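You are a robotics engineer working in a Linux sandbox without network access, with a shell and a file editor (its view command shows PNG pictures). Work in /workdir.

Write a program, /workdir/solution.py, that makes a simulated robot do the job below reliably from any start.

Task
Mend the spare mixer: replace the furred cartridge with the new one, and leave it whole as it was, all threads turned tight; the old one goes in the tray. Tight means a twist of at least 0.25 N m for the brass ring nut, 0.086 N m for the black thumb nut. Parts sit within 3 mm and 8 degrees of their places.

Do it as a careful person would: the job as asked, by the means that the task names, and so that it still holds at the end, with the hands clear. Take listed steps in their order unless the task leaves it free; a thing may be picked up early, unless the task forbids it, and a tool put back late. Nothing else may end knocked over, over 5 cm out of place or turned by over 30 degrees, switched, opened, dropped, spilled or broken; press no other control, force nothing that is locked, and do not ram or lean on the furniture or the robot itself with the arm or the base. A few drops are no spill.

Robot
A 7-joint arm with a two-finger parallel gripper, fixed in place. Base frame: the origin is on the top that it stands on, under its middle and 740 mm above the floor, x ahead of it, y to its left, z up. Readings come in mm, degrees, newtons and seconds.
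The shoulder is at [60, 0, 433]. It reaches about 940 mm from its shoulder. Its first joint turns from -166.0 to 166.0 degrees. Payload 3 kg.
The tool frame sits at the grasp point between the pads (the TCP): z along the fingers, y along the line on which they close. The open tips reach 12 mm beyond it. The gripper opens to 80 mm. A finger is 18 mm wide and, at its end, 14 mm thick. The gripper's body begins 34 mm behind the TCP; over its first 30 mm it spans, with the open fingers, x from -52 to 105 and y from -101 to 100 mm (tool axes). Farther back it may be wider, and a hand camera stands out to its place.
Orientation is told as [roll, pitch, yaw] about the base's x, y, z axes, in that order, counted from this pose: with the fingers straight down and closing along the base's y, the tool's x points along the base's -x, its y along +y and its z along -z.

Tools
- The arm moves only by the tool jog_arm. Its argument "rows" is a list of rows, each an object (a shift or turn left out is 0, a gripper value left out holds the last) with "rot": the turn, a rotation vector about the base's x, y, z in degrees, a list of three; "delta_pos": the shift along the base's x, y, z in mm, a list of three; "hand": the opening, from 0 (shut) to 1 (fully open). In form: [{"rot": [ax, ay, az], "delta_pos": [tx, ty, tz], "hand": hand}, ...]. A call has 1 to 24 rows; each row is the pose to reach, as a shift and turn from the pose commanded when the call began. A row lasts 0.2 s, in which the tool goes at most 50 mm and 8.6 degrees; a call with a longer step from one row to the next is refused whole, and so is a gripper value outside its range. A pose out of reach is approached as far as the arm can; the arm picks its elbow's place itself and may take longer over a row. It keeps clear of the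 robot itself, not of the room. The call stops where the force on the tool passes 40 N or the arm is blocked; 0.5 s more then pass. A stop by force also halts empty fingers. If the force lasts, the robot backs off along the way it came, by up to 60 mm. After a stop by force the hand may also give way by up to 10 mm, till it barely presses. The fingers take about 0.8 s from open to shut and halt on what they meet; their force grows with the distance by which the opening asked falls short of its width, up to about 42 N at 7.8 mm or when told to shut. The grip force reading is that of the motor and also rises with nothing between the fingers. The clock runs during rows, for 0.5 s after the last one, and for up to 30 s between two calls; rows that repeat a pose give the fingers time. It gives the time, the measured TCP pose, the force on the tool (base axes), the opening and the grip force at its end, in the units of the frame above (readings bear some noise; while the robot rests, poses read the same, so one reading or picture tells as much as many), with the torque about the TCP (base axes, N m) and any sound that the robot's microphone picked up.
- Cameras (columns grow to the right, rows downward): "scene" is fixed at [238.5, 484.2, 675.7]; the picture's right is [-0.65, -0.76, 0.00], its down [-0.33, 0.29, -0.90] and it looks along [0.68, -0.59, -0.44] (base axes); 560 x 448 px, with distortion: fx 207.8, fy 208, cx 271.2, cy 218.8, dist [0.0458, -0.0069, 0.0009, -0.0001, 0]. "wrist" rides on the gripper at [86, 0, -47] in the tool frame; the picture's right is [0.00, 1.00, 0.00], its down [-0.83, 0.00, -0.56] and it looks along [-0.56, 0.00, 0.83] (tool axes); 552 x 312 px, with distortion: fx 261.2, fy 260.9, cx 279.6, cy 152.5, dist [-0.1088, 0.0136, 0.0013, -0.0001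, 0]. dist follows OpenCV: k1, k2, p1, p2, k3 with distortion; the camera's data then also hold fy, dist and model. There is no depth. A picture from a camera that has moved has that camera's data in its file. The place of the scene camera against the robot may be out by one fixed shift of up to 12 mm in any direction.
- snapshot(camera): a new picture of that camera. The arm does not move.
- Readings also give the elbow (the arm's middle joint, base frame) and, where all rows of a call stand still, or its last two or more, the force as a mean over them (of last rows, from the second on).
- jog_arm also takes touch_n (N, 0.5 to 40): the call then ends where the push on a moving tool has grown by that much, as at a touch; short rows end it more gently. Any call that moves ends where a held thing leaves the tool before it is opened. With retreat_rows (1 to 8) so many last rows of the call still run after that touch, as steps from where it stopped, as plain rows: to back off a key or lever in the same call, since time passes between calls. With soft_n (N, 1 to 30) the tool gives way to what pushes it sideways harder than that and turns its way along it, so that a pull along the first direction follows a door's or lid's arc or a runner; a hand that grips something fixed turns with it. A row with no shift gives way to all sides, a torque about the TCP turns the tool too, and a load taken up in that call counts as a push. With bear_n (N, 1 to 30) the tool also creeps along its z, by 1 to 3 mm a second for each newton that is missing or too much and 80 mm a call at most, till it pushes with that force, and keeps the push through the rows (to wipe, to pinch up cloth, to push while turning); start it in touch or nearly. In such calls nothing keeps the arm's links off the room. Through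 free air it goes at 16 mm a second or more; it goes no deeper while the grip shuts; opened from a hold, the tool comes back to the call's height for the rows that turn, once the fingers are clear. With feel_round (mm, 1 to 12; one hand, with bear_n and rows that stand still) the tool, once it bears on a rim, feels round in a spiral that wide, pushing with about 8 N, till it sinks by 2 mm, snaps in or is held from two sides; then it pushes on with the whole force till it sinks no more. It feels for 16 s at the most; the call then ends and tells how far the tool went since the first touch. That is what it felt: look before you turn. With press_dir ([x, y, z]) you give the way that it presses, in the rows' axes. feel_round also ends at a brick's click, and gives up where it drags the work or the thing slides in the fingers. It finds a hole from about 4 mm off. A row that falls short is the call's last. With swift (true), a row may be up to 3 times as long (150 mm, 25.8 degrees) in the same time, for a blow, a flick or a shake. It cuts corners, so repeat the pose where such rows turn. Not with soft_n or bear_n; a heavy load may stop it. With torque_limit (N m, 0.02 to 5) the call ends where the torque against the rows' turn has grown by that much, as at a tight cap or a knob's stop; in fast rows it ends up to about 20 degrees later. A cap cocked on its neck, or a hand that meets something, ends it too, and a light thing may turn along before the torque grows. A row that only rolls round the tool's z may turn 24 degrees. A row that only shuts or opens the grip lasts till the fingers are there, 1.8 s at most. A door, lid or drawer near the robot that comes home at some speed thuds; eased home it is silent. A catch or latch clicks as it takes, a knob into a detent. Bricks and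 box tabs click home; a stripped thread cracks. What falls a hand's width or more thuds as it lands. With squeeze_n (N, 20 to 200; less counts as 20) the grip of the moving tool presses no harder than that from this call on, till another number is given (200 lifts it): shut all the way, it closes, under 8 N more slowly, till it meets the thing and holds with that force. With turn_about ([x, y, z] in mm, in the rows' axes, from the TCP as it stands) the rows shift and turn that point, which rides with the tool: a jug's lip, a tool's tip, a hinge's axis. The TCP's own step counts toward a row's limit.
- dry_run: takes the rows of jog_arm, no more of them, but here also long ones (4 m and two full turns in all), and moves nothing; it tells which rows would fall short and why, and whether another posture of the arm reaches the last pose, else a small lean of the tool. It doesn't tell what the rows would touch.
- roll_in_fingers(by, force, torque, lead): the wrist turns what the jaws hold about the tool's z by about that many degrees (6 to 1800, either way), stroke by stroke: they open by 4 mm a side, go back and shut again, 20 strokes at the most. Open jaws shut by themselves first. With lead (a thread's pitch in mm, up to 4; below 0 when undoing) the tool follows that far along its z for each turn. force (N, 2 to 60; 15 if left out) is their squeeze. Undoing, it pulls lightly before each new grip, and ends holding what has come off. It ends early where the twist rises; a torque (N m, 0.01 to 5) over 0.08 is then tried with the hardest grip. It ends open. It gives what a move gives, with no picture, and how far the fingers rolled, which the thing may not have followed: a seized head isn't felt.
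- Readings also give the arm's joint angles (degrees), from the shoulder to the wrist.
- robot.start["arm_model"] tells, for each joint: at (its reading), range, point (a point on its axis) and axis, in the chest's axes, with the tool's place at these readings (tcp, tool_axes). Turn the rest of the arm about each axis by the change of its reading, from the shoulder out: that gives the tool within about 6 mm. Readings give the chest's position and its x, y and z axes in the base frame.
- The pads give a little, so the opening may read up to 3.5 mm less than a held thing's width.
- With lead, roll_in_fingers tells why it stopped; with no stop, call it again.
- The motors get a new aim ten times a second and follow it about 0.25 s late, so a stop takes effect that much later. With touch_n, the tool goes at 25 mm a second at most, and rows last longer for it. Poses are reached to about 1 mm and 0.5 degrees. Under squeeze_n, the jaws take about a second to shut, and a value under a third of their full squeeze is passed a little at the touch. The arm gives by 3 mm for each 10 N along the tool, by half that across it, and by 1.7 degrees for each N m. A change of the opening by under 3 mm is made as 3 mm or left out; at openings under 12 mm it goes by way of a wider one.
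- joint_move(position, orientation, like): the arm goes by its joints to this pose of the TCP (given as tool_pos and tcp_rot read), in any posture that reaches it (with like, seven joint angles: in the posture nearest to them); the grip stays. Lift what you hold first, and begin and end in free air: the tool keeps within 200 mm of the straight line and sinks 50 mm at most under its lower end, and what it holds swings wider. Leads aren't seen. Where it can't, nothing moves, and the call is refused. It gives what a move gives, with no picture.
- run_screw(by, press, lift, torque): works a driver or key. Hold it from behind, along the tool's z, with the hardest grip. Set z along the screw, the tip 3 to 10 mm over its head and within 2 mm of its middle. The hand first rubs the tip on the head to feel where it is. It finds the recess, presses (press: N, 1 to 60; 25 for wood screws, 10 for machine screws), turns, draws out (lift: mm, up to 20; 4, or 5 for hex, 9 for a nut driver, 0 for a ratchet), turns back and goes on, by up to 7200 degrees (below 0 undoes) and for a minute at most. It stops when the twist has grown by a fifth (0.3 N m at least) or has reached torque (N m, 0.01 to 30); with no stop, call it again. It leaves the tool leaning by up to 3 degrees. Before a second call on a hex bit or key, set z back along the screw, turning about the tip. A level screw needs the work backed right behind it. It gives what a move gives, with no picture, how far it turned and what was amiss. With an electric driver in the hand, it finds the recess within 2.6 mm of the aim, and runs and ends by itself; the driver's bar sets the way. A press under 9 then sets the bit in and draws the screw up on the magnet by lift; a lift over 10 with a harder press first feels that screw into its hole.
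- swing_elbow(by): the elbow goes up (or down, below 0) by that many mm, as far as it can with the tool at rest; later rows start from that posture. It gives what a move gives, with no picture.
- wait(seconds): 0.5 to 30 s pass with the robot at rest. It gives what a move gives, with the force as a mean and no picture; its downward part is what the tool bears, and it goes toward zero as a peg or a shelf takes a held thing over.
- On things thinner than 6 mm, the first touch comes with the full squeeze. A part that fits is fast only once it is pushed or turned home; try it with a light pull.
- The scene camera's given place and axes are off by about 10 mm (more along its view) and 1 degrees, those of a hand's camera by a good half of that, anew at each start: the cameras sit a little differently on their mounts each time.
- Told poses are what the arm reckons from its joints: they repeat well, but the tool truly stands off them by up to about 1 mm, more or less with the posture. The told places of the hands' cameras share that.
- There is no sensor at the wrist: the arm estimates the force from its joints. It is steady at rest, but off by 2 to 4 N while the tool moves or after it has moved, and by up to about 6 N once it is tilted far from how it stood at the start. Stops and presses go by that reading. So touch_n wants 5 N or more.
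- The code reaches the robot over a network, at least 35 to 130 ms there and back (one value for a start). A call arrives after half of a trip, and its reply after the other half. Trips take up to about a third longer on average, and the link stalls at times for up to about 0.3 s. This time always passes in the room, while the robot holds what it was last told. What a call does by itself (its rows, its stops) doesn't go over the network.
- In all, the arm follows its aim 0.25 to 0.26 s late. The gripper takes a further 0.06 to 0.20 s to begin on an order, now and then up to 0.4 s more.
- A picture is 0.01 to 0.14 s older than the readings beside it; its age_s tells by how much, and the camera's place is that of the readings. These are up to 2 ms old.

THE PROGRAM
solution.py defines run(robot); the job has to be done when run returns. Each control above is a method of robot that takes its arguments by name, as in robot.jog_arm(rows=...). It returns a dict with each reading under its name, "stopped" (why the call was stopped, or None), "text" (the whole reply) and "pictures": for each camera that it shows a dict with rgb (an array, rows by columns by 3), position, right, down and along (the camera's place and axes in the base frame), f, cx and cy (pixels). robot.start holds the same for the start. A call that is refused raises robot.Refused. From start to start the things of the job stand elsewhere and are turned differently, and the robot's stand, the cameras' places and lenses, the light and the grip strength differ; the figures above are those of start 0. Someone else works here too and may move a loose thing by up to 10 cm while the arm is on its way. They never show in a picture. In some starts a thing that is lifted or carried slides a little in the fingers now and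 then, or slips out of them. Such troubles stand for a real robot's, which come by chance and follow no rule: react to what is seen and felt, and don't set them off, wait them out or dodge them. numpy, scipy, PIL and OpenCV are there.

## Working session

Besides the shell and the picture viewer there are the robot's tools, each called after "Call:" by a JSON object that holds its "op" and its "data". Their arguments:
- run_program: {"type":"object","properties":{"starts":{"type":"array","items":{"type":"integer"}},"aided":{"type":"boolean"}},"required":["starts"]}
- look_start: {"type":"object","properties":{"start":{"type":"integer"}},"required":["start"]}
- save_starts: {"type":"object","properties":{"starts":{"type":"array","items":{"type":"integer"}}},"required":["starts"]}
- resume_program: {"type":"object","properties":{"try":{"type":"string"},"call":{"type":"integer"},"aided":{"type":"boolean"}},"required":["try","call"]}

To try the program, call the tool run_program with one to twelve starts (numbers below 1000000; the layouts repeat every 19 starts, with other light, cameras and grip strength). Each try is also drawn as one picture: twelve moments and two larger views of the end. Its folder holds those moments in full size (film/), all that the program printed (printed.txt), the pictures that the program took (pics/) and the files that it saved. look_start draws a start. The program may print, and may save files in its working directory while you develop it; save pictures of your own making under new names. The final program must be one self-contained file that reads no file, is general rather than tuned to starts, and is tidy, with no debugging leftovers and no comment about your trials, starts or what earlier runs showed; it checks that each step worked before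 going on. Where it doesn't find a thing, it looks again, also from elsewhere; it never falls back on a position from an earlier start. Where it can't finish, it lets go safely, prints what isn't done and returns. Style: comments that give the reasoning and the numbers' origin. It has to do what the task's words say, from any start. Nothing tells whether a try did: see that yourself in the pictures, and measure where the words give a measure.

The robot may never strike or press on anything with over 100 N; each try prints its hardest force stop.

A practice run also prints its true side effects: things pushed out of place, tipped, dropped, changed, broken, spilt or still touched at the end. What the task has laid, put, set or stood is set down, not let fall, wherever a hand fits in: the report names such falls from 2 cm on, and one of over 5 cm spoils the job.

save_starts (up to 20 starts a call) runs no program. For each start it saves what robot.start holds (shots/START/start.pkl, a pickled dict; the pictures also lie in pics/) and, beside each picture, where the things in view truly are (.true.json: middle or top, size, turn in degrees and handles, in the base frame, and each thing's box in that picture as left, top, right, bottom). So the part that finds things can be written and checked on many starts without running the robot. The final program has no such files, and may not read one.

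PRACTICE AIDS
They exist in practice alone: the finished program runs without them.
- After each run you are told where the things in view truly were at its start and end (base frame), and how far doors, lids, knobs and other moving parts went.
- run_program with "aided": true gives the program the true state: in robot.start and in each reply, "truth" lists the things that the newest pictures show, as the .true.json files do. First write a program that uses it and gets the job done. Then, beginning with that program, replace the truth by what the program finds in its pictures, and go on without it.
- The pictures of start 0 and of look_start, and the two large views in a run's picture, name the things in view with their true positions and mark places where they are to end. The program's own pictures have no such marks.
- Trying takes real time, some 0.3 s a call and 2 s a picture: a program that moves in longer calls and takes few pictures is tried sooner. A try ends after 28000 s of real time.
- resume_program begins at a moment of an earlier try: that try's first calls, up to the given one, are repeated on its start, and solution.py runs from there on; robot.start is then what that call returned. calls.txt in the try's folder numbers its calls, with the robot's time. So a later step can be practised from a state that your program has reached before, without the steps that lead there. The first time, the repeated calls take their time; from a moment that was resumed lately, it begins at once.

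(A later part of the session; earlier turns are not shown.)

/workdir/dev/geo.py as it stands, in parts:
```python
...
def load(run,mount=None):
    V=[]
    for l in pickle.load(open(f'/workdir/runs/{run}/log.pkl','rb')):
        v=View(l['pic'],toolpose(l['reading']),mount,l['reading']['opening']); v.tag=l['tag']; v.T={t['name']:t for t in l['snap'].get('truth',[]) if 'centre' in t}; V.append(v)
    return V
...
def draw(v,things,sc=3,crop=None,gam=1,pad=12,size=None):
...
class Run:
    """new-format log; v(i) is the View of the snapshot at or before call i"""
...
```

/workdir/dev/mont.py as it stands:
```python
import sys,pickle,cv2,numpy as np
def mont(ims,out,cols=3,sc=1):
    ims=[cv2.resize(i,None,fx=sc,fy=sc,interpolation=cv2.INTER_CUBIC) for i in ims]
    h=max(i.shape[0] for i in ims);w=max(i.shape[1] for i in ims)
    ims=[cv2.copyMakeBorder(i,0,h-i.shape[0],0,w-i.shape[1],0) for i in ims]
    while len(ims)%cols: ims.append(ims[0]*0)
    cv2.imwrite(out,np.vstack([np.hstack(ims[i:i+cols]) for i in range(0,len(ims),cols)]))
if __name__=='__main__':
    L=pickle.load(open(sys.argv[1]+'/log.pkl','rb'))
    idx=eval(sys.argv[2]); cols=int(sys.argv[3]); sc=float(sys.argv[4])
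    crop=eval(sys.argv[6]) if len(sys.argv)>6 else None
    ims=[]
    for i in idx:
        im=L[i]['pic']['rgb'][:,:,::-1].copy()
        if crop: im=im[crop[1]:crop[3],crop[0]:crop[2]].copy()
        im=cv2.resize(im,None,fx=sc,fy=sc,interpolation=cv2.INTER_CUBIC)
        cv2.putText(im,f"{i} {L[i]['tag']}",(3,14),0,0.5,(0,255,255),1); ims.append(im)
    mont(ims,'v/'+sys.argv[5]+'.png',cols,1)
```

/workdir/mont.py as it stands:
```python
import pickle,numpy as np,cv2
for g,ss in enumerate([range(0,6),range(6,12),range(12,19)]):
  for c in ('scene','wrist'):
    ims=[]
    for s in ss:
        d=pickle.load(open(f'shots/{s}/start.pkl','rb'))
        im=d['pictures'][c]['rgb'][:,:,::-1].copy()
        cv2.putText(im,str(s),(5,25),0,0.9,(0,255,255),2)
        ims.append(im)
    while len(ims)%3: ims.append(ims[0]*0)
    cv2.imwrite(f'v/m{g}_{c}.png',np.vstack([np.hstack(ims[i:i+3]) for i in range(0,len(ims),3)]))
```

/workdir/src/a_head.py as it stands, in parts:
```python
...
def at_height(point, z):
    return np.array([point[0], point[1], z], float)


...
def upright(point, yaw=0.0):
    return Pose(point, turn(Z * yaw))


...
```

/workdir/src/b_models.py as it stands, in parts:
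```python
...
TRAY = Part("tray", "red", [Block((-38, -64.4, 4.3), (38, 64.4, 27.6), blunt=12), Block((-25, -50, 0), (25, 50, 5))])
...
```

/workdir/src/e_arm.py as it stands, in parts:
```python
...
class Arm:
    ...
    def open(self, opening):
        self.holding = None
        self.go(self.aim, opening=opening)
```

```bash
cd /workdir && cat dev/t.sh dev/c.py dev/s.py; dev/t.sh 017_start44 150
```

```text
#!/bin/bash
grep -v "^ \|^Traceback" /workdir/runs/$1*/trace.txt | cut -c1-${2:-200}
"""c.py RUN a b: calls in detail"""
import sys,pickle,numpy as np
L=pickle.load(open(f'/workdir/runs/{sys.argv[1]}/log.pkl','rb'))
for i in range(int(sys.argv[2]),min(len(L),int(sys.argv[3])+1)):
    n,k,r=L[i]
    if isinstance(r,str): print(i,n,r); continue
    if n=='snapshot': print(i,'snap',[(t['name'][-9:],t['centre'],t['yaw'],t['tilt']) for t in r.get('truth',[]) if 'centre' in t and any(w in t['name'] for w in sys.argv[4:])]); continue
    last=k['rows'][-1] if 'rows' in k else {}
    print(i,n[:4],len(k.get('rows',[])),np.round(last.get('delta_pos',[]),1).tolist(),'h%.0f'%(80*last['hand']) if 'hand' in last else '','|',r['time_s'],r['tool_pos'],r['tcp_rot'],'F',r['contact_force'],'o',r['opening'],r['grip_force'],r.get('heard',''),str(r['stopped'] or '')[11:48])
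"""s.py RUN calls cols scale [crop]"""
exec(open('/workdir/dev/geo.py').read())
R=Run(sys.argv[1]); crop=eval(sys.argv[5]) if len(sys.argv)>5 else None
mont([lab(draw(R.v(i),[],float(sys.argv[4]),crop,.8),R.v(i).i) for i in eval(sys.argv[2])],'/workdir/v/a.png',int(sys.argv[3]))
18 25s survey [339.1 470.0 0.00] 90.06 0.80 [91.7 1.83 -56.9]
18 25s sight tray ((0.92 [337.7 745.3 8.85] 0.17))
18 25s sight new cartridge ((0.77 [343.7 636.2 9.7] 0.19) (0.43 [332.9 645.0 27.2] 90.00) (0.25 [432.7 461.6 27.4] 90.03))
21 32s sight new cartridge ((0.68 [343.2 635.9 10.1] 0.25) (0.29 [341.1 616.4 26.8] 89.69) (0.21 [438.3 749.9 26.9] 90.21))
21 32s examine new cartridge (0.68) [343.4 636.1 10.0] 0.00 -0.00
26 42s sight new cartridge ((0.76 [343.0 636.8 8.48] 0.44) (0.30 [322.7 632.1 26.8] 90.20) (0.16 [403.7 676.4 26.9] 89.99))
26 42s examine new cartridge (0.67 0.75) [343.1 636.2 10.0] 0.00 -0.00
29 48s confirm mixer 0.74 0.65 [-0.62 0.58 -0.00] -0.43
33 53s grip thumb nut 17.30 [0.17 -0.04 0.10 0.08 0.29 0.10]
33 53s felt -15.60 0.01 [0.00 0.01 0.00] q3 -5.50 17.30
34 56s felt 224.40 0.15 [0.15 -0.04 0.00] q3 37.60 16.90
38 62s felt -15.80 0.09 [0.18 -0.00 0.00] q3 -5.90 17.30
39 66s felt 224.60 0.50 [0.37 -0.06 0.00] q3 38.40 17.30
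43 72s felt -15.70 0.05 [0.37 -0.06 0.00] q3 -4.80 16.60
44 75s felt 224.70 0.15 [0.32 -0.04 0.00] q3 38.00 16.60
45 76s pull 0.93 0.00 -5.80
50 83s felt -15.80 0.09 [0.33 -0.03 0.00] q3 -6.00 16.90
51 86s felt 224.70 0.36 [0.35 -0.04 0.00] q3 38.50 16.90
52 88s pull 1.03 0.00 -7.50
57 95s felt -15.80 0.12 [0.36 -0.03 0.00] q3 -5.00 17.30
58 98s felt 224.30 0.64 [0.44 -0.05 0.00] q3 38.00 17.30
59 99s pull 0.53 2.90 0.90
62 103s put thumb nut [309.2 370.2 22.1 -0.00 -0.00 90.0] 10.74
66 111s hold thumb nut 0.84 0.65 free 0.85 [0.21 -0.06 -0.93] 2.09 False
67 116s down thumb nut [0.02 0.23 0.62 -0.10 0.10 0.13] 3.30 [309.3 370.2 10.0]
71 121s confirm thumb nut 0.91 0.65 [-0.08 -0.21 -0.00] -0.00
74 123s confirm mixer 0.68 0.58 [-0.77 -0.02 0.00] 0.00
80 131s grip lever 39.20 [-0.67 -0.28 0.20 0.20 -0.00 -0.46]
80 131s felt 89.60 0.23 [0.26 -0.09 0.00] q3 1.10 39.20
82 135s put lever [353.8 309.8 24.3 -0.00 -0.00 89.6] 17.22
85 138s hold lever 0.71 2.02 free 0.81 [-1.29 0.24 -0.55] 2.31 False
86 145s down lever [-0.02 -0.22 0.23 0.20 0.10 0.00] 1.90 [354.3 309.8 10.0]
90 148s confirm lever 0.84 0.70 [-0.36 -0.22 -0.00] -0.14
93 152s confirm mixer 0.83 0.65 [0.22 0.49 0.00] -0.29
99 159s grip collar 52.60 [0.01 0.15 0.50 0.30 -0.35 0.14]
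99 159s felt 90.21 -0.27 [0.27 -0.10 0.00] q3 0.10 52.60
100 162s !! jog_arm ft_torque: [0.44, 0.06, -0.24] | heard: pop
101 164s put collar [294.4 250.2 32.7 -40.0 -0.25 90.4] 35.67
104 169s hold collar 0.82 1.64 free 0.97 [-0.07 -0.18 -1.42] 3.35 False
105 175s down collar [-0.40 -0.29 -0.18 0.30 -0.14 -0.15] 4.20 [294.0 249.7 10.0]
109 178s confirm collar 0.98 0.51 [0.25 -0.03 0.00] -0.01
112 184s confirm mixer 0.72 0.60 [-0.35 -0.25 0.00] -0.31
116 190s grip ring nut 46.40 [-0.51 0.16 -0.10 -0.25 -0.14 -0.10]
116 190s felt -15.80 -0.00 [0.26 -0.11 0.00] q3 -4.90 46.40
117 194s felt 224.70 0.28 [0.23 -0.09 0.00] q3 39.10 46.40
121 200s felt -15.70 0.04 [0.23 -0.09 0.00] q3 -3.40 46.80
122 203s felt 224.20 0.43 [0.27 -0.12 0.00] q3 39.80 46.80
126 210s felt -15.90 -0.03 [0.26 -0.14 0.00] q3 -3.20 46.40
127 213s felt 224.40 0.50 [0.28 -0.16 0.00] q3 39.70 46.40
128 214s pull 0.50 0.00 -7.40
133 221s felt -15.90 0.01 [0.27 -0.18 0.00] q3 -4.20 46.80
134 224s felt 224.30 0.58 [0.26 -0.17 0.00] q3 39.40 46.80
135 225s pull 0.90 0.10 -6.70
140 233s felt -15.70 -0.24 [0.39 -0.18 0.00] q3 -2.90 46.80
141 236s felt 224.20 0.58 [0.47 -0.18 0.00] q3 39.90 46.80
142 237s pull 0.20 2.70 1.60
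145 243s put ring nut [399.5 250.4 31.0 -0.00 0.00 90.1] 23.76
149 251s hold ring nut 0.75 1.05 free 0.89 [0.05 -0.28 -0.80] 1.12 False
150 257s down ring nut [0.18 0.03 -0.53 0.20 0.00 0.13] 2.00 [399.6 250.2 10.0]
154 260s confirm ring nut 0.89 0.72 [0.06 -0.30 0.00] -0.00
159 269s sight tray ((0.93 [330.5 745.9 16.0] 0.18))
159 269s examine tray (0.93) [330.6 745.9 16.1] 0.21 -90.08
162 273s sight tray ((0.88 [339.7 742.9 13.2] 0.54))
162 273s examine tray (0.98 0.77) [340.5 743.7 10.0] 0.00 89.86
165 278s confirm mixer 0.79 0.69 [-0.02 -0.15 0.00] -0.06
169 284s grip furred cartridge 9.00 [-0.61 -0.05 -0.10 0.10 -0.10 -0.06]
169 284s felt 180.00 0.24 [0.46 -0.20 0.00] q3 -3.80 9.00
171 288s put furred cartridge [338.3 739.4 77.3 5.61 -2.12 180.0] 32.32
174 292s hold furred cartridge 0.76 3.18 free 0.73 [-0.37 0.00 -1.20] 1.36 False
175 292s confirm tray 0.68 0.78 [0.01 0.18 0.00] 0.17
176 298s down furred cartridge [0.07 0.68 0.08 -0.12 0.00 -0.10] 3.90 [340.5 744.3 14.0]
180 302s confirm furred cartridge 0.69 0.66 [-0.66 1.54 0.00] 0.00
180 302s pick new cartridge [343.1 636.2 72.0 0.00 0.00 117.0]
183 305s confirm new cartridge 0.69 0.98 [-0.61 0.16 0.00] -0.00
185 306s confirm new cartridge 0.67 0.98 [0.64 -0.24 0.00] -0.00
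188 312s grip new cartridge 9.00 [-0.24 0.07 0.20 -0.05 0.09 0.01]
192 317s confirm mixer 0.77 0.69 [0.12 0.17 0.00] 0.02
193 317s hold new cartridge 0.85 -0.06 free 0.91 [0.81 -0.17 -1.70] 1.99 False
195 322s lower new cartridge (0 0 0) 110.00 (2.40 -0.80 3.60) [-0.53 0.30 -1.00 0.10 0.00 0.03]
197 325s press 168.30 164.20 (-0.40 -5.00 11.60) None
198 326s press 163.30 157.21 (-2.10 -5.40 17.40) None
199 327s press 159.00 151.96 (-0.40 -3.80 17.20) None
200 328s press 157.20 146.65 (-3.10 -7.90 24.10) None
201 329s press 157.20 143.41 (-5.50 -11.80 33.90) None
204 331s hold new cartridge 0.62 -0.07 free 0.69 [0.36 0.00 -1.26] 1.54 False
210 338s confirm mixer 0.78 0.70 [-0.25 -0.05 -0.00] -0.09
211 338s seated new cartridge 0.70 0.69 [0.61 0.26 -0.25] 0.16 3.03
211 338s pick ring nut [399.6 250.2 31.0 0.00 0.00 90.2]
215 344s confirm ring nut 0.83 0.72 [0.56 -0.12 0.00] -0.00
217 346s confirm ring nut 0.87 0.74 [-0.38 0.13 0.00] -0.00
222 353s grip ring nut 46.80 [-0.23 0.21 -0.60 0.00 -0.30 0.11]
227 362s confirm mixer 0.81 0.64 [-0.09 0.34 0.00] -0.13
228 362s hold ring nut 0.78 0.80 free 0.84 [-0.40 -0.22 -0.25] 1.43 False
231 372s lower ring nut (0 0 0) 121.70 (-0.70 -0.50 2.60) [-0.41 0.28 0.52 0.07 0.07 0.20]
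232 375s felt -15.30 -0.18 [0.49 -0.23 0.00] q3 -40.10 46.80
233 376s pull -0.80 0.00 -6.20
238 383s felt 224.20 -0.01 [0.36 -0.22 0.00] q3 3.60 46.80
239 386s felt -16.10 -0.35 [0.32 -0.25 0.00] q3 -40.10 46.40
243 393s felt 224.30 0.13 [0.23 -0.26 0.00] q3 3.00 46.40
244 396s felt -16.30 -0.25 [0.18 -0.26 0.00] q3 -40.50 46.40
248 403s felt 224.10 0.21 [0.12 -0.29 0.00] q3 2.90 46.80
249 406s felt -15.90 -0.62 [-0.01 -0.32 0.00] q3 -40.80 46.80
253 412s felt 224.20 0.29 [-0.01 -0.33 0.00] q3 2.30 46.40
254 416s felt -14.80 -0.62 [-0.15 -0.35 0.00] q3 -40.60 45.70
258 421s felt 124.00 -0.00 [-0.06 -0.34 0.00] q3 -15.80 46.40
259 434s !! roll_in_fingers ft_torque: [-0.01, 0.12, 0.04] | fingers rolled: 1.0 | strokes: 2 | stopped: the twist at the wrist rose to the torque ask
265 441s confirm mixer 0.73 0.69 [0.36 -0.03 -0.00] -0.23
266 441s seated ring nut 0.91 0.50 [0.68 -0.27 0.13] 0.33 -0.00
266 441s pick collar [294.0 249.7 32.0 0.00 0.00 60.1]
269 446s confirm collar 0.91 0.55 [0.71 0.37 0.00] -0.01
271 447s confirm collar 0.91 0.55 [-0.14 -0.17 0.00] -0.01
274 452s grip collar 52.90 [0.13 -0.13 0.20 0.14 0.04 0.16]
278 457s confirm mixer 0.62 0.59 [-0.16 -0.57 -0.00] 0.10
279 457s hold collar 0.92 0.91 free 0.97 [0.44 -0.11 -1.23] 0.45 False
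286 470s hold collar 0.70 0.20 free 0.92 [0.55 -0.10 -1.32] 1.59 False
286 470s lower collar (0 0 0) 119.40 (1.90 0.10 1.50) [-0.35 0.10 0.40 0.05 0.09 -0.03]
291 479s !! jog_arm ft_torque: [-0.21, 0.03, -0.14] | heard: snap
291 479s press 154.40 147.00 (-3.10 -6.60 19.20) snap
292 480s press 154.40 142.32 (-5.10 -10.30 28.70) None
293 481s press 154.40 140.49 (-5.90 -11.90 33.00) None
300 488s confirm mixer 0.74 0.70 [0.29 0.10 -0.00] 0.01
301 488s seated collar 0.84 0.57 [0.75 -0.21 0.48] 0.12 0.00
301 488s pick lever [354.3 309.8 24.0 0.00 0.00 90.1]
304 492s confirm lever 0.80 0.70 [-0.09 -0.10 0.00] -0.18
306 493s confirm lever 0.85 0.69 [-0.10 0.36 0.00] -0.08
312 502s grip lever 39.20 [-0.99 -0.31 0.60 0.20 0.00 0.29]
316 507s confirm mixer 0.63 0.60 [-0.30 -0.11 0.00] -0.11
317 507s hold lever 0.83 0.74 free 0.88 [-0.56 -0.11 -0.47] 0.74 False
322 518s lower lever (0 0 0) 145.80 (2.30 1.40 3.70) [0.42 0.36 -0.20 0.20 0.01 -0.07]
328 524s confirm mixer 0.75 0.70 [0.25 0.03 -0.00] -0.04
329 524s seated lever 0.90 0.71 [0.53 0.20 0.58] 1.39 -0.53
329 524s pick thumb nut [309.3 370.2 23.6 0.00 0.00 90.2]
332 529s confirm thumb nut 0.89 0.65 [0.01 0.71 0.00] -0.00
334 530s confirm thumb nut 0.96 0.61 [0.38 -0.47 0.00] -0.00
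337 534s grip thumb nut 17.30 [-0.44 0.34 0.80 -0.40 -0.10 -0.19]
341 542s confirm mixer 0.74 0.68 [0.57 0.15 0.00] -0.24
342 542s hold thumb nut 1.00 0.59 free 0.98 [-0.09 -0.15 -0.68] 2.44 False
347 549s lower thumb nut (0 0 0) 169.70 (1.40 -0.70 0.60) [0.00 -0.34 0.16 0.36 0.21 0.10]
348 552s felt -16.00 -0.10 [-0.05 -0.33 0.00] q3 -30.10 17.30
349 553s pull -0.43 0.00 -6.80
354 560s felt 224.00 0.36 [0.03 -0.36 0.00] q3 14.30 17.30
355 564s felt -15.60 -0.27 [0.04 -0.35 0.00] q3 -29.90 17.30
359 571s felt 224.20 0.57 [0.13 -0.39 0.00] q3 15.60 16.90
360 575s felt -15.70 -0.29 [0.13 -0.40 0.00] q3 -30.20 16.90
364 582s felt 224.20 0.57 [0.21 -0.43 0.00] q3 14.10 17.30
365 586s felt -15.70 -0.14 [0.25 -0.36 0.00] q3 -29.20 17.30
369 593s felt 224.30 0.64 [0.33 -0.40 0.00] q3 14.60 16.90
370 596s felt -15.60 -0.27 [0.36 -0.35 0.00] q3 -29.10 17.30
374 601s felt 124.30 -0.23 [0.43 -0.33 0.00] q3 -3.00 17.30
375 612s !! roll_in_fingers ft_torque: [0.04, -0.06, -0.15] | fingers rolled: 1.0 | strokes: 2 | stopped: the twist at the wrist rose to the torque as
381 618s confirm mixer 0.73 0.73 [0.27 -0.21 -0.00] -0.34
382 618s seated thumb nut 0.92 0.93 [0.51 -0.27 -0.23] 0.20 0.00
383 619s END cpu 27.65
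```

```bash
cd /workdir && dev/t.sh 017_start42 170 | grep -v "felt\|pull\|press\|confirm mixer" | awk '$1<75 || $1>330' | head -70; echo; dev/t.sh 017_start47 170 | grep -v "felt\|pull\|press\|confirm mixer" | awk '$1>75'
```

```text
19 26s survey [239.4 370.3 0.00] 90.14 0.76 [80.6 -0.67 -44.4]
19 26s sight tray ((0.87 [237.0 645.3 9.2] 0.02))
19 26s sight new cartridge ((0.82 [356.0 558.6 16.5] 90.10) (0.41 [367.0 553.0 0.05] 0.05) (0.29 [144.3 405.4 27.6] 90.02))
22 32s sight new cartridge ((0.60 [357.6 558.6 18.6] 89.90) (0.26 [326.2 420.9 26.8] 90.02) (0.25 [372.2 563.2 0.20] 0.31))
22 32s examine new cartridge (0.61) [356.4 558.3 17.4] 92.21 1.00
25 39s sight new cartridge ((0.70 [356.8 557.6 16.9] 90.50) (0.52 [369.3 557.6 19.6] 89.99) (0.32 [404.8 556.2 -0.74] 0.40))
25 39s examine new cartridge (0.63 0.72) [356.6 558.0 16.7] 90.92 1.44
25 39s pick new cartridge [418.6 559.5 15.7 -0.47 20.0 181.4]
28 45s confirm new cartridge 0.57 0.77 [-4.91 -0.58 0.00] 0.54
30 46s confirm new cartridge 0.45 0.77 [0.55 0.79 0.00] -0.61
36 54s grip new cartridge 9.40 [-0.72 0.75 0.37 -0.27 -0.11 -0.04]
37 56s put new cartridge [270.7 270.4 71.6 0.91 72.0 -0.73] 22.04
43 67s hold new cartridge 0.39 -10.81 free 0.52 [5.20 0.00 8.73] 11.87 True
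43 67s put new cartridge [104.4 392.2 60.7 -60.0 0.43 89.6] 19.45
48 76s hold new cartridge 0.52 2.51 free 0.71 [0.63 -0.00 -0.11] 0.43 False
49 82s down new cartridge [0.13 0.18 2.23 0.20 0.11 -0.05] 0.90 [104.4 390.4 0.00]
55 90s sight new cartridge ((0.74 [105.6 405.5 -0.32] 0.32) (0.37 [135.1 409.7 14.6] 90.60) (0.29 [135.0 442.9 23.9] 88.55))
55 90s examine new cartridge (0.75) [105.4 405.5 -0.00] 0.00 0.00
59 97s sight new cartridge ((0.73 [105.0 406.1 -1.32] 0.25) (0.40 [87.9 393.3 21.4] 90.20) (0.38 [140.8 183.5 28.0] 89.58))
59 97s examine new cartridge (0.74 0.73) [105.1 406.3 -0.00] 0.00 -0.00
66 112s grip thumb nut 16.90 [0.00 0.06 0.10 -0.08 0.12 0.05]
335 537s hold collar 0.94 0.93 free 0.94 [-0.29 0.07 -0.69] 0.08 False
341 550s lower collar (0 0 0) 118.40 (1.10 0.90 0.80) [-0.50 -0.19 -0.30 0.00 -0.00 0.11]
346 558s !! jog_arm ft_torque: [-0.14, 0.25, 0.12] | heard: snap
355 566s seated collar 0.87 0.57 [0.71 -0.01 0.25] 0.26 -0.00
355 566s pick lever [104.2 555.9 14.0 0.00 0.00 90.1]
358 571s confirm lever 0.84 0.69 [-0.19 -0.89 -0.00] 0.44
360 572s confirm lever 0.89 0.67 [0.01 0.75 0.00] 0.04
363 577s SETBACK the fingers met something over the lever
370 584s sight lever ((0.89 [104.0 554.7 -0.76] 0.35) (0.81 [104.1 554.7 17.3] 175.04) (0.45 [99.1 554.3 20.3] 89.14))
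370 584s examine lever (0.90) [104.1 554.6 -0.00] 0.00 90.05
373 591s sight lever ((0.82 [103.3 555.2 -0.62] 0.36) (0.61 [100.1 553.5 19.9] 175.47) (0.47 [90.9 559.7 21.8] 90.16))
373 591s examine lever (0.90 0.79) [103.3 555.1 -0.00] 0.00 89.21
373 591s pick lever [103.3 555.1 14.0 0.00 0.00 89.2]
376 599s confirm lever 0.83 0.69 [0.65 -0.08 -0.00] 1.39
378 600s confirm lever 0.87 0.64 [0.05 -0.51 -0.00] 0.09
382 606s SETBACK the fingers met something over the lever
389 612s sight lever ((0.90 [103.7 554.8 -1.23] 0.56) (0.74 [103.7 549.5 22.9] 175.18) (0.42 [104.0 644.2 26.3] 174.78))
389 612s examine lever (0.89) [103.9 554.5 -0.00] 0.00 90.02
392 620s sight lever ((0.81 [103.6 554.7 -0.90] 0.70) (0.54 [99.7 553.0 21.2] 175.14) (0.45 [112.7 554.0 17.7] 90.24))
392 620s examine lever (0.90 0.81) [103.5 554.8 -0.00] 0.00 89.36
392 620s pick lever [103.5 554.8 14.0 0.00 0.00 89.4]
395 628s confirm lever 0.81 0.69 [0.59 0.23 0.00] 1.15
397 629s confirm lever 0.88 0.67 [-0.05 0.09 0.00] 0.08
402 636s SETBACK the fingers met something over the lever
409 643s sight lever ((0.91 [103.8 554.8 -0.93] 0.59) (0.73 [103.8 554.6 22.0] 174.55) (0.42 [117.7 596.1 22.8] 174.96))
409 643s examine lever (0.89) [104.0 554.6 -0.00] 0.00 90.01
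412 650s sight lever ((0.83 [103.6 555.4 -0.43] 0.28) (0.59 [100.5 553.4 20.1] 175.18) (0.46 [91.1 559.9 22.3] 90.26))
412 650s examine lever (0.89 0.81) [103.7 555.2 -0.00] 0.00 89.38
412 650s pick lever [103.7 555.2 14.0 0.00 0.00 89.4]
415 658s confirm lever 0.84 0.69 [0.35 0.17 0.00] 1.08
417 659s confirm lever 0.87 0.67 [-0.08 0.05 0.00] 0.12
422 666s SETBACK the fingers met something over the lever
429 673s sight lever ((0.87 [103.7 554.7 -1.09] 0.55) (0.76 [103.6 554.2 25.2] 174.27) (0.40 [109.0 548.2 19.5] 89.96))
429 673s examine lever (0.86) [103.9 554.5 -0.00] 0.00 89.94
432 680s sight lever ((0.82 [103.7 555.2 -0.59] 0.32) (0.62 [101.0 553.5 18.6] 175.52) (0.44 [91.2 559.8 22.6] 90.40))
432 680s examine lever (0.86 0.81) [103.7 555.0 -0.00] 0.00 89.35
432 680s pick lever [103.7 555.0 14.0 0.00 0.00 89.4]
435 688s confirm lever 0.84 0.69 [0.31 0.06 -0.00] 0.97
437 689s confirm lever 0.88 0.67 [0.17 0.14 0.00] 0.04
439 693s SETBACK the fingers met something over the lever
447 701s sight lever ((0.87 [103.8 554.6 -0.95] 0.54) (0.81 [104.1 554.6 17.7] 174.99) (0.47 [99.5 554.2 21.0] 88.99))
447 701s examine lever (0.85) [104.0 554.5 -0.00] 0.00 90.03
451 710s sight lever ((0.81 [103.7 555.5 -0.47] 0.30) (0.58 [100.1 553.5 21.1] 174.87) (0.45 [91.5 559.9 22.1] 90.51))
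451 710s examine lever (0.85 0.81) [103.6 555.3 -0.00] 0.00 89.33
451 710s pick lever [103.6 555.3 14.0 0.00 0.00 89.3]
455 720s confirm lever 0.84 0.69 [0.25 -0.06 -0.00] 1.14
457 720s confirm lever 0.86 0.67 [0.09 -0.01 0.00] 0.29
459 724s SETBACK the fingers met something over the lever
459 724s TROUBLE 6 tries with the lever have failed

79 148s confirm thumb nut 0.87 0.71 [-0.17 0.27 -0.00] 0.00
88 158s grip lever 39.40 [-0.14 -0.39 0.50 0.10 0.00 -0.04]
90 162s !! jog_arm ft_torque: [0.15, -0.16, 0.05] | stopped in row 5: the held thing left the tool; the commanded pose is now the measured one
90 162s SETBACK the lever has slipped out of the fingers
99 171s seated lever 0.44 0.43 [0.61 -0.04 21.2] 0.18 0.01
108 181s grip lever 37.30 [-0.21 -0.29 0.18 0.20 -0.30 0.05]
110 185s put lever [5.94 363.8 14.3 0.00 -0.00 60.9] 24.66
114 190s hold lever 0.43 9.31 free 0.41 [0.81 0.12 10.8] 12.93 False
115 195s down lever [-0.84 -0.77 8.38 0.22 -0.23 0.51] 2.20 [5.31 363.1 0.00]
119 199s confirm lever 0.29 0.61 [0.76 -0.06 0.00] -0.63
119 199s SETBACK the lever isn't where it was
126 206s sight lever ((0.78 [7.99 367.2 -0.93] 0.24) (0.67 [4.69 361.9 24.2] 174.79) (0.54 [17.1 406.9 23.9] 175.02))
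126 206s examine lever (0.78) [4.78 361.4 24.6] 172.71 74.76
130 215s sight lever ((0.76 [7.60 367.8 -1.08] 0.88) (0.72 [6.50 363.8 22.3] 174.68) (0.54 [19.9 366.0 18.6] 89.99))
130 215s examine lever (0.76 0.72) [7.74 367.7 -0.00] 0.00 76.24
140 232s grip collar 52.50 [-0.14 0.62 -0.50 -0.10 -0.22 0.19]
141 234s !! jog_arm ft_torque: [0.34, -0.4, 0.01] | heard: pop
142 237s put collar [-11.4 529.3 21.6 -40.0 -0.79 91.1] 24.65
145 240s hold collar 0.90 1.20 free 0.88 [0.35 0.09 -1.09] 0.66 False
146 246s down collar [0.45 0.72 0.24 -0.09 -0.37 0.40] 2.60 [-10.8 529.4 0.00]
150 250s confirm collar 0.93 0.50 [-0.07 -0.00 0.00] -0.01
160 264s grip ring nut 45.60 [-0.12 0.03 0.10 0.09 0.11 -0.29]
217 361s !! jog_arm ft_torque: [0.23, -0.18, 0.06] | stopped in row 7: the held thing left the tool; the commanded pose is now the measured one
217 361s SETBACK the ring nut has slipped out of the fingers
226 374s seated ring nut 0.89 0.56 [0.31 0.79 4.46] 0.15 0.00
236 387s grip ring nut 46.30 [0.52 -0.01 0.64 0.09 0.11 0.11]
251 416s put ring nut [202.9 277.2 34.2 0.00 0.00 90.9] 24.75
254 424s hold ring nut 0.81 2.45 free 0.90 [-0.39 -0.16 -1.89] 1.29 False
255 429s down ring nut [-0.26 -0.26 -1.43 -0.30 0.09 0.15] 5.50 [202.2 276.4 10.0]
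259 433s confirm ring nut 0.86 0.72 [0.19 -0.26 0.00] -0.00
262 438s REFUSED joint_move it found no way there; nothing moved
264 439s sight tray ((0.92 [124.6 695.3 9.8] 1.38))
264 439s examine tray (0.89) [125.3 694.7 10.0] 0.00 91.15
267 443s REFUSED joint_move it found no way there; nothing moved
268 443s sight tray ((0.82 [150.5 694.9 10.9] 0.23))
268 443s examine tray (0.77 0.82) [151.2 695.2 10.0] 0.00 91.11
275 459s grip furred cartridge 8.90 [0.10 0.48 -0.30 0.10 0.20 -0.04]
277 463s put furred cartridge [151.1 695.7 75.8 -0.00 -0.00 180.8] 2.44
280 466s hold furred cartridge 0.59 2.34 free 0.67 [-0.02 -0.11 -1.27] 2.01 False
281 466s confirm tray 0.67 0.71 [-1.36 -0.94 0.00] -0.10
282 472s down furred cartridge [0.41 0.30 -0.27 0.00 -0.10 0.10] 5.00 [151.7 695.5 14.0]
286 476s confirm furred cartridge 0.70 0.64 [-0.49 0.30 0.00] -0.00
286 476s pick new cartridge [138.9 586.4 72.0 0.00 0.00 117.0]
290 481s confirm new cartridge 0.68 0.98 [-0.28 -0.61 0.00] -0.00
292 482s confirm new cartridge 0.68 0.98 [-0.12 0.17 -0.00] -0.00
298 490s grip new cartridge 8.90 [-0.32 -0.40 -0.10 0.23 -0.22 0.31]
304 499s hold new cartridge 0.68 -0.15 free 0.80 [0.15 0.08 -1.27] 2.42 False
306 504s lower new cartridge (0 0 0) 109.90 (-0.80 -0.20 1.90) [-0.45 -0.20 -1.10 0.00 -0.10 -0.06]
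316 514s hold new cartridge 0.54 -0.17 free 0.58 [0.24 -0.03 -1.22] 1.83 False
323 523s seated new cartridge 0.60 0.70 [0.73 1.03 0.28] 0.31 2.68
323 523s pick ring nut [202.2 276.4 31.0 0.00 0.00 91.0]
326 528s confirm ring nut 0.82 0.71 [-6.31 -0.33 -0.00] 0.00
328 528s confirm ring nut 0.06 0.00 [0.27 -0.50 -0.00] -0.00
328 528s SETBACK the ring nut isn't where it was
334 535s sight ring nut ((0.67 [123.2 283.9 9.2] 0.05) (0.44 [123.4 283.8 25.0] 179.07) (0.34 [140.6 275.1 34.0] 89.89))
334 535s examine ring nut (0.67) [123.7 283.6 10.0] 0.00 0.00
337 538s sight ring nut ((0.73 [126.4 286.6 5.78] 0.27) (0.47 [126.5 286.5 21.6] 179.70) (0.31 [107.5 280.3 31.9] 90.51))
337 538s examine ring nut (0.67 0.42) [123.7 283.6 10.0] 0.00 -0.00
340 542s sight ring nut ((0.83 [123.4 284.0 7.59] 0.21) (0.52 [123.6 283.9 23.6] 179.38) (0.25 [142.3 280.0 32.7] 90.26))
340 542s examine ring nut (0.67 0.68 0.80) [124.1 283.9 10.0] 0.00 -0.00
340 542s TROUBLE the hand can't get at the ring nut
343 546s END cpu 37.83
```

```bash
cd /workdir && python dev/c.py 017_start42 359 364; python dev/c.py 017_start42 379 382; python dev/c.py 017_start47 88 91 lever;  python dev/c.py 017_start47 98 119 lever; python dev/s.py 017_start47 "[99,114,264,268,337,340]" 3 1
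```

```text
359 jog_ 1 [-0.2, -0.9, -15.0] h80 | 572.0 [103.7, 555.1, 54.3] [0.1, 0.1, 90.3] F [0.4, 1.2, 0.8] o 79.9 0.0  
360 snap []
361 jog_ 1 [0.0, 0.7, -10.0] h55 | 573.7 [103.5, 555.5, 44.2] [0.1, 0.1, 90.7] F [1.3, 1.9, 0.3] o 55.1 0.0  
362 jog_ 2 [0.5, 0.3, -0.2]  | 574.7 [103.9, 556.0, 43.8] [0.1, 0.1, 90.7] F [-1.1, 0.7, -0.1] o 55.1 0.1  
363 jog_ 8 [-0.0, 0.0, -30.0]  | 576.8 [104.5, 556.3, 22.2] [-0.1, 0.1, 90.7] F [2.0, -0.5, 1.9] o 55.1 0.7  row 8: the force on the tool changed 
364 jog_ 1 [0.0, 0.0, 0.0] h55 | 577.6 [104.1, 556.4, 22.2] [0.0, 0.1, 90.7] F [1.4, -0.4, 0.6] o 55.1 0.4  
379 jog_ 1 [0.0, -0.5, -10.0] h55 | 601.2 [103.5, 554.3, 44.1] [0.1, -0.1, 90.3] F [0.3, -1.0, 0.4] o 55.1 0.1  
380 jog_ 2 [0.6, 0.2, -0.1]  | 602.3 [104.4, 554.4, 44.2] [0.1, -0.1, 90.8] F [-0.4, 0.3, -0.8] o 55.1 0.1  
381 jog_ 2 [-0.3, 0.1, -0.2]  | 603.3 [104.3, 554.5, 44.2] [0.1, -0.1, 90.8] F [-0.4, 0.3, -0.8] o 55.1 0.1  
382 jog_ 8 [0.0, 0.0, -30.0]  | 605.5 [104.3, 554.6, 21.9] [-0.4, -0.1, 90.8] F [2.5, -0.5, 0.5] o 55.1 0.1  row 8: the force on the tool changed 
88 jog_ 2 [0.0, 0.0, 0.0] h0 | 158.2 [140.6, 420.3, 160.5] [0.0, -0.1, 90.8] F [0.3, -0.6, 3.0] o 39.4 32.4  
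89 jog_ 9 [-0.0, 0.0, 20.0]  | 160.6 [140.5, 420.3, 180.6] [0.0, -0.1, 90.8] F [-0.1, 0.2, 0.0] o 39.4 32.9  
90 jog_ 5 [0.0, 0.0, 34.0]  | 162.1 [140.4, 420.1, 213.2] [-0.3, 0.2, 90.8] F [-1.5, -0.5, 0.4] o 9.6 0.2  row 5: the held thing left the tool; 
91 jog_ 1 [0.0, 0.0, 0.0] h55 | 163.5 [140.6, 420.1, 212.9] [-0.3, 0.2, 90.8] F [-1.7, -0.5, 0.5] o 55.5 0.1  
98 snap [('tap lever', [140.0, 449.0, 136.0], 85.0, 74)]
99 snap [('tap lever', [140.0, 449.0, 136.0], 85.0, 74)]
100 jog_ 1 [0.0, 0.0, 0.0] h55 | 172.6 [140.7, 420.5, 225.3] [0.2, 0.1, 135.8] F [0.3, -1.2, 2.8] o 55.5 0.1  
101 jog_ 3 [0.0, 0.0, 0.0] h55 | 173.8 [141.1, 420.4, 225.2] [0.1, 0.1, 90.6] F [0.4, 0.1, 2.6] o 55.5 0.1  
102 jog_ 1 [0.0, 0.0, -10.0] h55 | 174.6 [141.0, 420.9, 214.7] [0.1, 0.1, 90.9] F [-0.8, -0.4, 2.9] o 55.5 0.1  
103 snap [('tap lever', [140.0, 449.0, 136.0], 85.0, 74)]
104 jog_ 1 [0.0, 0.0, -8.8]  | 175.6 [140.1, 420.4, 206.0] [0.1, 0.1, 90.9] F [-0.3, -0.2, 3.2] o 55.5 0.2  
105 jog_ 2 [0.6, 0.3, 0.2]  | 176.6 [141.4, 421.1, 206.0] [0.1, 0.1, 90.9] F [-0.6, -0.5, 3.2] o 55.5 0.0  
106 jog_ 2 [-0.7, -0.4, 0.2]  | 177.6 [140.7, 420.5, 206.2] [-0.3, -0.2, 90.9] F [-0.1, -0.4, 2.4] o 55.5 0.1  
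107 jog_ 7 [0.0, 0.0, -25.0]  | 179.7 [140.4, 420.4, 181.5] [-0.3, -0.2, 90.9] F [-2.3, 0.0, 2.0] o 55.5 0.2  
108 jog_ 2 [0.0, 0.0, 0.0] h0 | 181.3 [140.5, 420.4, 181.4] [-0.3, -0.2, 90.9] F [-2.2, 0.0, 2.0] o 37.3 33.0  
109 jog_ 9 [-0.1, -0.0, 20.0]  | 183.7 [140.6, 420.7, 201.5] [-0.3, -0.1, 90.9] F [-1.8, 0.4, -0.8] o 37.3 33.0  
110 jog_ 2 [0.0, 0.0, 12.8]  | 184.7 [140.5, 420.5, 214.5] [-0.3, -0.1, 90.9] F [-2.4, -0.8, 1.8] o 37.3 32.5  
111 jog_ 4 [-134.7, -56.9, 0.0]  | 186.9 [5.9, 363.4, 214.4] [-0.3, 0.0, 60.9] F [0.1, -0.1, 0.3] o 37.3 32.7  
112 join 0 []  | 188.2 [5.9, 363.5, 214.4] [-0.1, -0.1, 60.9] F [0.3, -0.6, 0.5] o 37.3 32.5  
113 jog_ 4 [0.0, 0.0, -154.7]  | 189.7 [4.6, 362.9, 59.7] [0.1, -0.1, 61.3] F [-3.2, -0.9, 3.7] o 38.9 32.6  
114 snap [('tap lever', [17.0, 398.0, 32.0], 75.0, 44)]
115 jog_ 24 [0.0, 0.0, -47.0]  | 195.0 [5.1, 363.0, 22.7] [-0.1, -0.3, 61.4] F [-1.6, -1.2, 2.2] o 38.8 33.5  row 21: the force on the tool changed
116 jog_ 1 [0.0, 0.0, 0.0] h55 | 196.0 [6.3, 364.1, 22.6] [0.1, 0.1, 60.9] F [-1.5, -0.8, 1.2] o 55.8 0.0  
117 jog_ 4 [-0.2, -0.2, 50.0]  | 197.4 [5.8, 363.7, 72.2] [0.1, 0.1, 60.9] F [-0.7, -0.4, 0.6] o 55.8 0.0  
118 jog_ 1 [0.0, 0.0, 0.0] h80 | 198.8 [5.9, 363.8, 72.5] [0.1, 0.1, 60.9] F [-0.4, -0.6, 0.8] o 79.8 0.0  
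119 snap [('tap lever', [15.0, 399.0, 15.0], 76.0, 0)]
```

View /workdir/v/a.png

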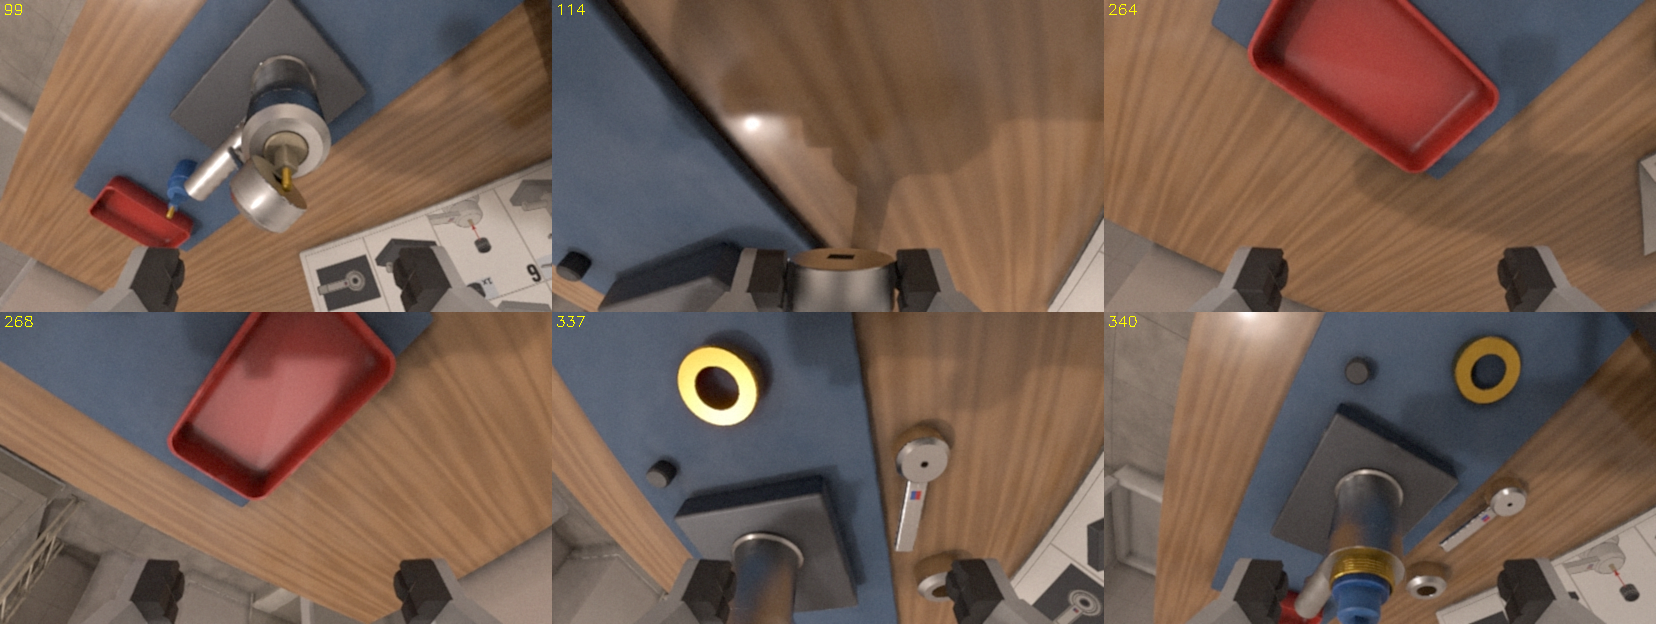

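```bash
cd /workdir && cat > dev/i1.py <<'E'
exec(open('/workdir/dev/geo.py').read())
for d in sorted(glob.glob('/workdir/runs/01[5-7]_*')):
    L=pickle.load(open(d+'/log.pkl','rb'))
    S={}
    for n,k,r in L[:40]:
        if isinstance(r,dict):
            for t in r.get('truth',[]):
                if 'size' in t: S[t['name']]=t['size']
    print(d[-11:],{k[-8:]:v for k,v in S.items() if k in('tray','tap parts board','spare mixer','chrome tap lever')})
E
python dev/i1.py; grep -n "TRAY =" old/*/b_models.py
```

```text
015_start38 {'ap lever': [107.0, 40.0, 30.0], 'tray': [78.0, 130.0, 28.0], 're mixer': [173.0, 120.0, 115.0], 'ts board': [580.0, 200.0, 10.0]}
015_start39 {'ap lever': [107.0, 40.0, 30.0], 'tray': [78.0, 130.0, 28.0], 're mixer': [173.0, 120.0, 115.0], 'ts board': [580.0, 200.0, 10.0]}
015_start40 {'ap lever': [107.0, 40.0, 30.0], 'tray': [78.0, 130.0, 28.0], 're mixer': [173.0, 120.0, 115.0], 'ts board': [580.0, 200.0, 10.0]}
015_start41 {'ap lever': [107.0, 40.0, 30.0], 'tray': [78.0, 130.0, 28.0], 're mixer': [173.0, 120.0, 115.0], 'ts board': [580.0, 200.0, 10.0]}
015_start42 {'ap lever': [107.0, 40.0, 30.0], 'tray': [78.0, 130.0, 28.0], 're mixer': [173.0, 120.0, 115.0], 'ts board': [580.0, 200.0, 10.0]}
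015_start43 {'ap lever': [107.0, 40.0, 30.0], 'tray': [78.0, 130.0, 28.0], 're mixer': [173.0, 120.0, 115.0], 'ts board': [580.0, 200.0, 10.0]}
015_start44 {'ap lever': [107.0, 40.0, 30.0], 'tray': [78.0, 130.0, 28.0], 're mixer': [173.0, 120.0, 115.0], 'ts board': [580.0, 200.0, 10.0]}
015_start45 {'ap lever': [107.0, 40.0, 30.0], 'tray': [78.0, 130.0, 28.0], 're mixer': [173.0, 120.0, 115.0], 'ts board': [580.0, 200.0, 10.0]}
015_start46 {'ap lever': [107.0, 40.0, 30.0], 'tray': [78.0, 130.0, 28.0], 're mixer': [173.0, 120.0, 115.0], 'ts board': [580.0, 200.0, 10.0]}
015_start47 {'ap lever': [107.0, 40.0, 30.0], 'tray': [78.0, 130.0, 28.0], 're mixer': [173.0, 120.0, 115.0], 'ts board': [580.0, 200.0, 10.0]}
015_start48 {'ap lever': [107.0, 40.0, 30.0], 'tray': [78.0, 130.0, 28.0], 're mixer': [173.0, 120.0, 115.0], 'ts board': [580.0, 200.0, 10.0]}
015_start49 {'ap lever': [107.0, 40.0, 30.0], 'tray': [78.0, 130.0, 28.0], 're mixer': [173.0, 120.0, 115.0], 'ts board': [580.0, 200.0, 10.0]}
old/src_015/b_models.py:67:TRAY = Part("tray", "red", [Block((-39, -65, 0), (39, 65, 28.3), blunt=10)], ways=(0, 180))
old/src_017/b_models.py:72:TRAY = Part("tray", "red", [Block((-38, -64.4, 4.3), (38, 64.4, 27.6), blunt=12), Block((-25, -50, 0), (25, 50, 5))])Traceback (most recent call last):
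  File "/workdir/dev/i1.py", line 3, in <module>
    L=pickle.load(open(d+'/log.pkl','rb'))
                  ~~~~^^^^^^^^^^^^^^^^^^^
FileNotFoundError: [Errno 2] No such file or directory: '/workdir/runs/016_start38/log.pkl'
```

```bash
cd /workdir && cat > dev/i2.py <<'E'
exec(open('/workdir/dev/geo.py').read())
R=Run('017_start47'); ims=[]
for i in (R.snaps[0],264,268,281):
    v=R.v(i); t=v.T['tray']; print(i,t['centre'],t['size'],t['yaw'],v.tool.p)
    p=upright(at_height(t['centre'],10),t['yaw'])
    ims.append(draw(v,[(TRAY.solids,p)],1.5))
mont(ims,'/workdir/v/a.png',2)
E
python dev/i2.py; python dev/c.py 017_start47 260 268
```

```text
260 jog_ 4 [0.0, 0.0, 127.8] h80 | 434.8 [202.6, 276.5, 210.4] [0.2, 0.3, 91.0] F [-2.0, 0.3, 0.4] o 80.0 0.1  
261 jog_ 12 [-93.5, 445.4, 0.0] h80 | 437.8 [109.9, 721.2, 209.2] [0.0, 0.4, 129.3] F [-0.2, -1.9, 1.8] o 80.0 0.1  
262 joint_move it found no way there; nothing moved
263 jog_ 2 [0.0, 0.0, -75.0] h80 | 438.9 [109.6, 721.7, 135.0] [-0.1, 0.1, 129.2] F [-1.5, -1.0, 3.1] o 80.0 0.0  
264 snap []
265 jog_ 1 [0.0, 0.0, 0.6] h80 | 440.4 [109.5, 721.6, 135.3] [-0.1, 0.1, 129.3] F [-1.4, -1.0, 2.7] o 80.0 0.0  
266 jog_ 12 [45.8, -1.9, 0.0] h80 | 443.4 [155.1, 720.2, 136.1] [0.1, 0.1, 39.7] F [-0.6, -0.6, 1.4] o 80.0 0.2  
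267 joint_move it found no way there; nothing moved
268 snap []Traceback (most recent call last):
  File "/workdir/dev/i2.py", line 4, in <module>
    v=R.v(i); t=v.T['tray']; print(i,t['centre'],t['size'],t['yaw'],v.tool.p)
                ~~~^^^^^^^^
KeyError: 'tray'
```

View /workdir/v/a.png

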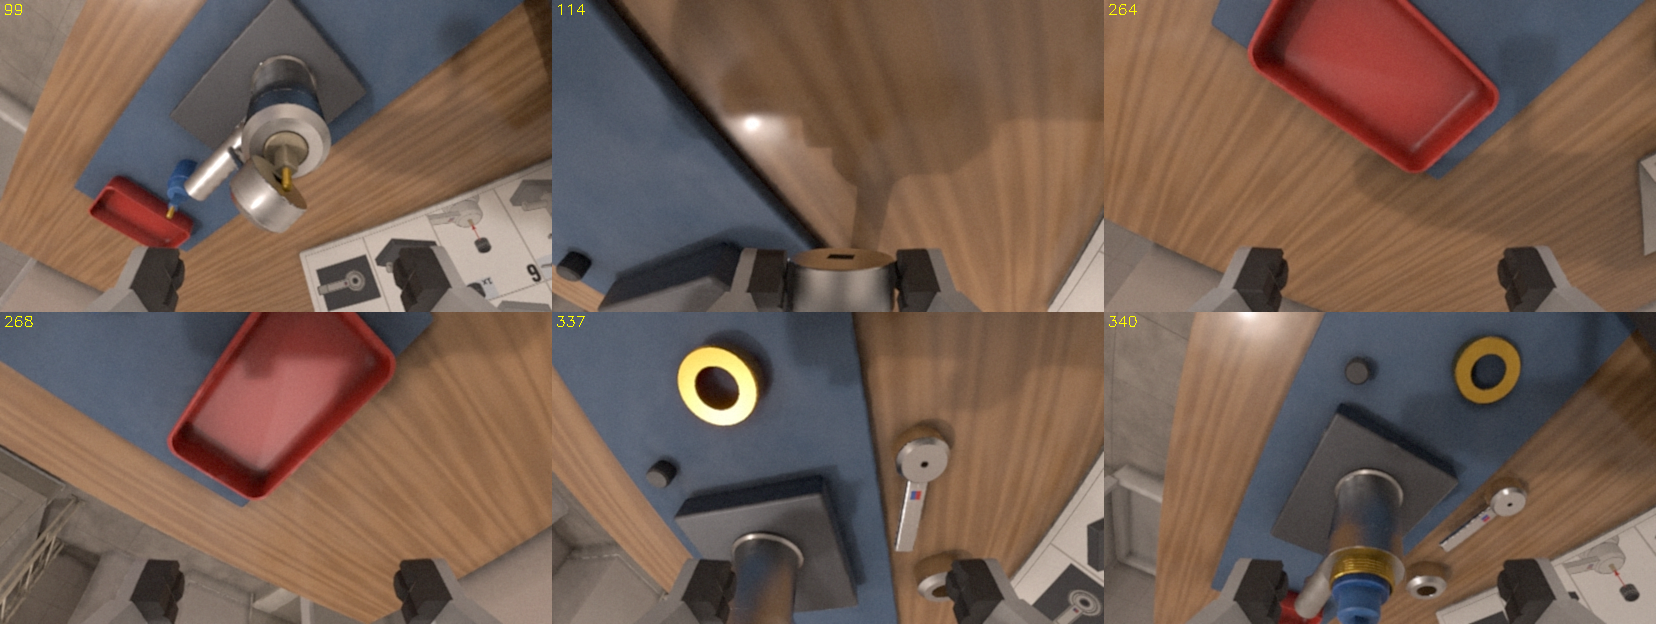

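```bash
cd /workdir && cat > dev/i2.py <<'E'
exec(open('/workdir/dev/geo.py').read())
R=Run('017_start47'); ims=[]
for i in (R.snaps[0],264,268,281):
    v=R.v(i); print([t for t in R.L[i][2]['truth'] if t['name']=='tray'])
    p=upright((140,695,10),90)
    ims.append(draw(v,[(TRAY.solids,p)],1.5))
mont(ims,'/workdir/v/a.png',2)
E
python dev/i2.py | cut -c1-420; dev/t.sh 017_start47 | head -3
```

```text
[{'name': 'tray', 'top': [140.0, 695.0, 14.0], 'size': [72.0, 124.0], 'yaw': 90.0}]
[{'name': 'tray', 'top': [140.0, 695.0, 14.0], 'size': [72.0, 124.0], 'yaw': 90.0}, {'name': 'tray', 'centre': [140.0, 695.0, 24.0], 'size': [78.0, 130.0, 28.0], 'yaw': 90.0, 'tilt': 0, 'foot_top_z': [10.0, 38.0]}]
[{'name': 'tray', 'top': [140.0, 695.0, 14.0], 'size': [72.0, 124.0], 'yaw': 90.0}, {'name': 'tray', 'centre': [140.0, 695.0, 24.0], 'size': [78.0, 130.0, 28.0], 'yaw': 90.0, 'tilt': 0, 'foot_top_z': [10.0, 38.0]}]
[{'name': 'tray', 'top': [140.0, 695.0, 14.0], 'size': [72.0, 124.0], 'yaw': 90.0}, {'name': 'tray', 'centre': [140.0, 695.0, 24.0], 'size': [78.0, 130.0, 28.0], 'yaw': 90.0, 'tilt': 0, 'foot_top_z': [10.0, 38.0]}]
19 27s survey [140.4 420.9 0.00] 90.84 0.70 [85.9 -4.89 -44.3]
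19 27s sight tray ((0.94 [134.4 691.4 8.51] 0.16))
19 27s sight new cartridge ((0.72 [136.6 582.5 9.9] 0.18) (0.42 [132.3 594.5 27.2] 90.03) (0.26 [43.8 451.6 27.3] 90.04))
```

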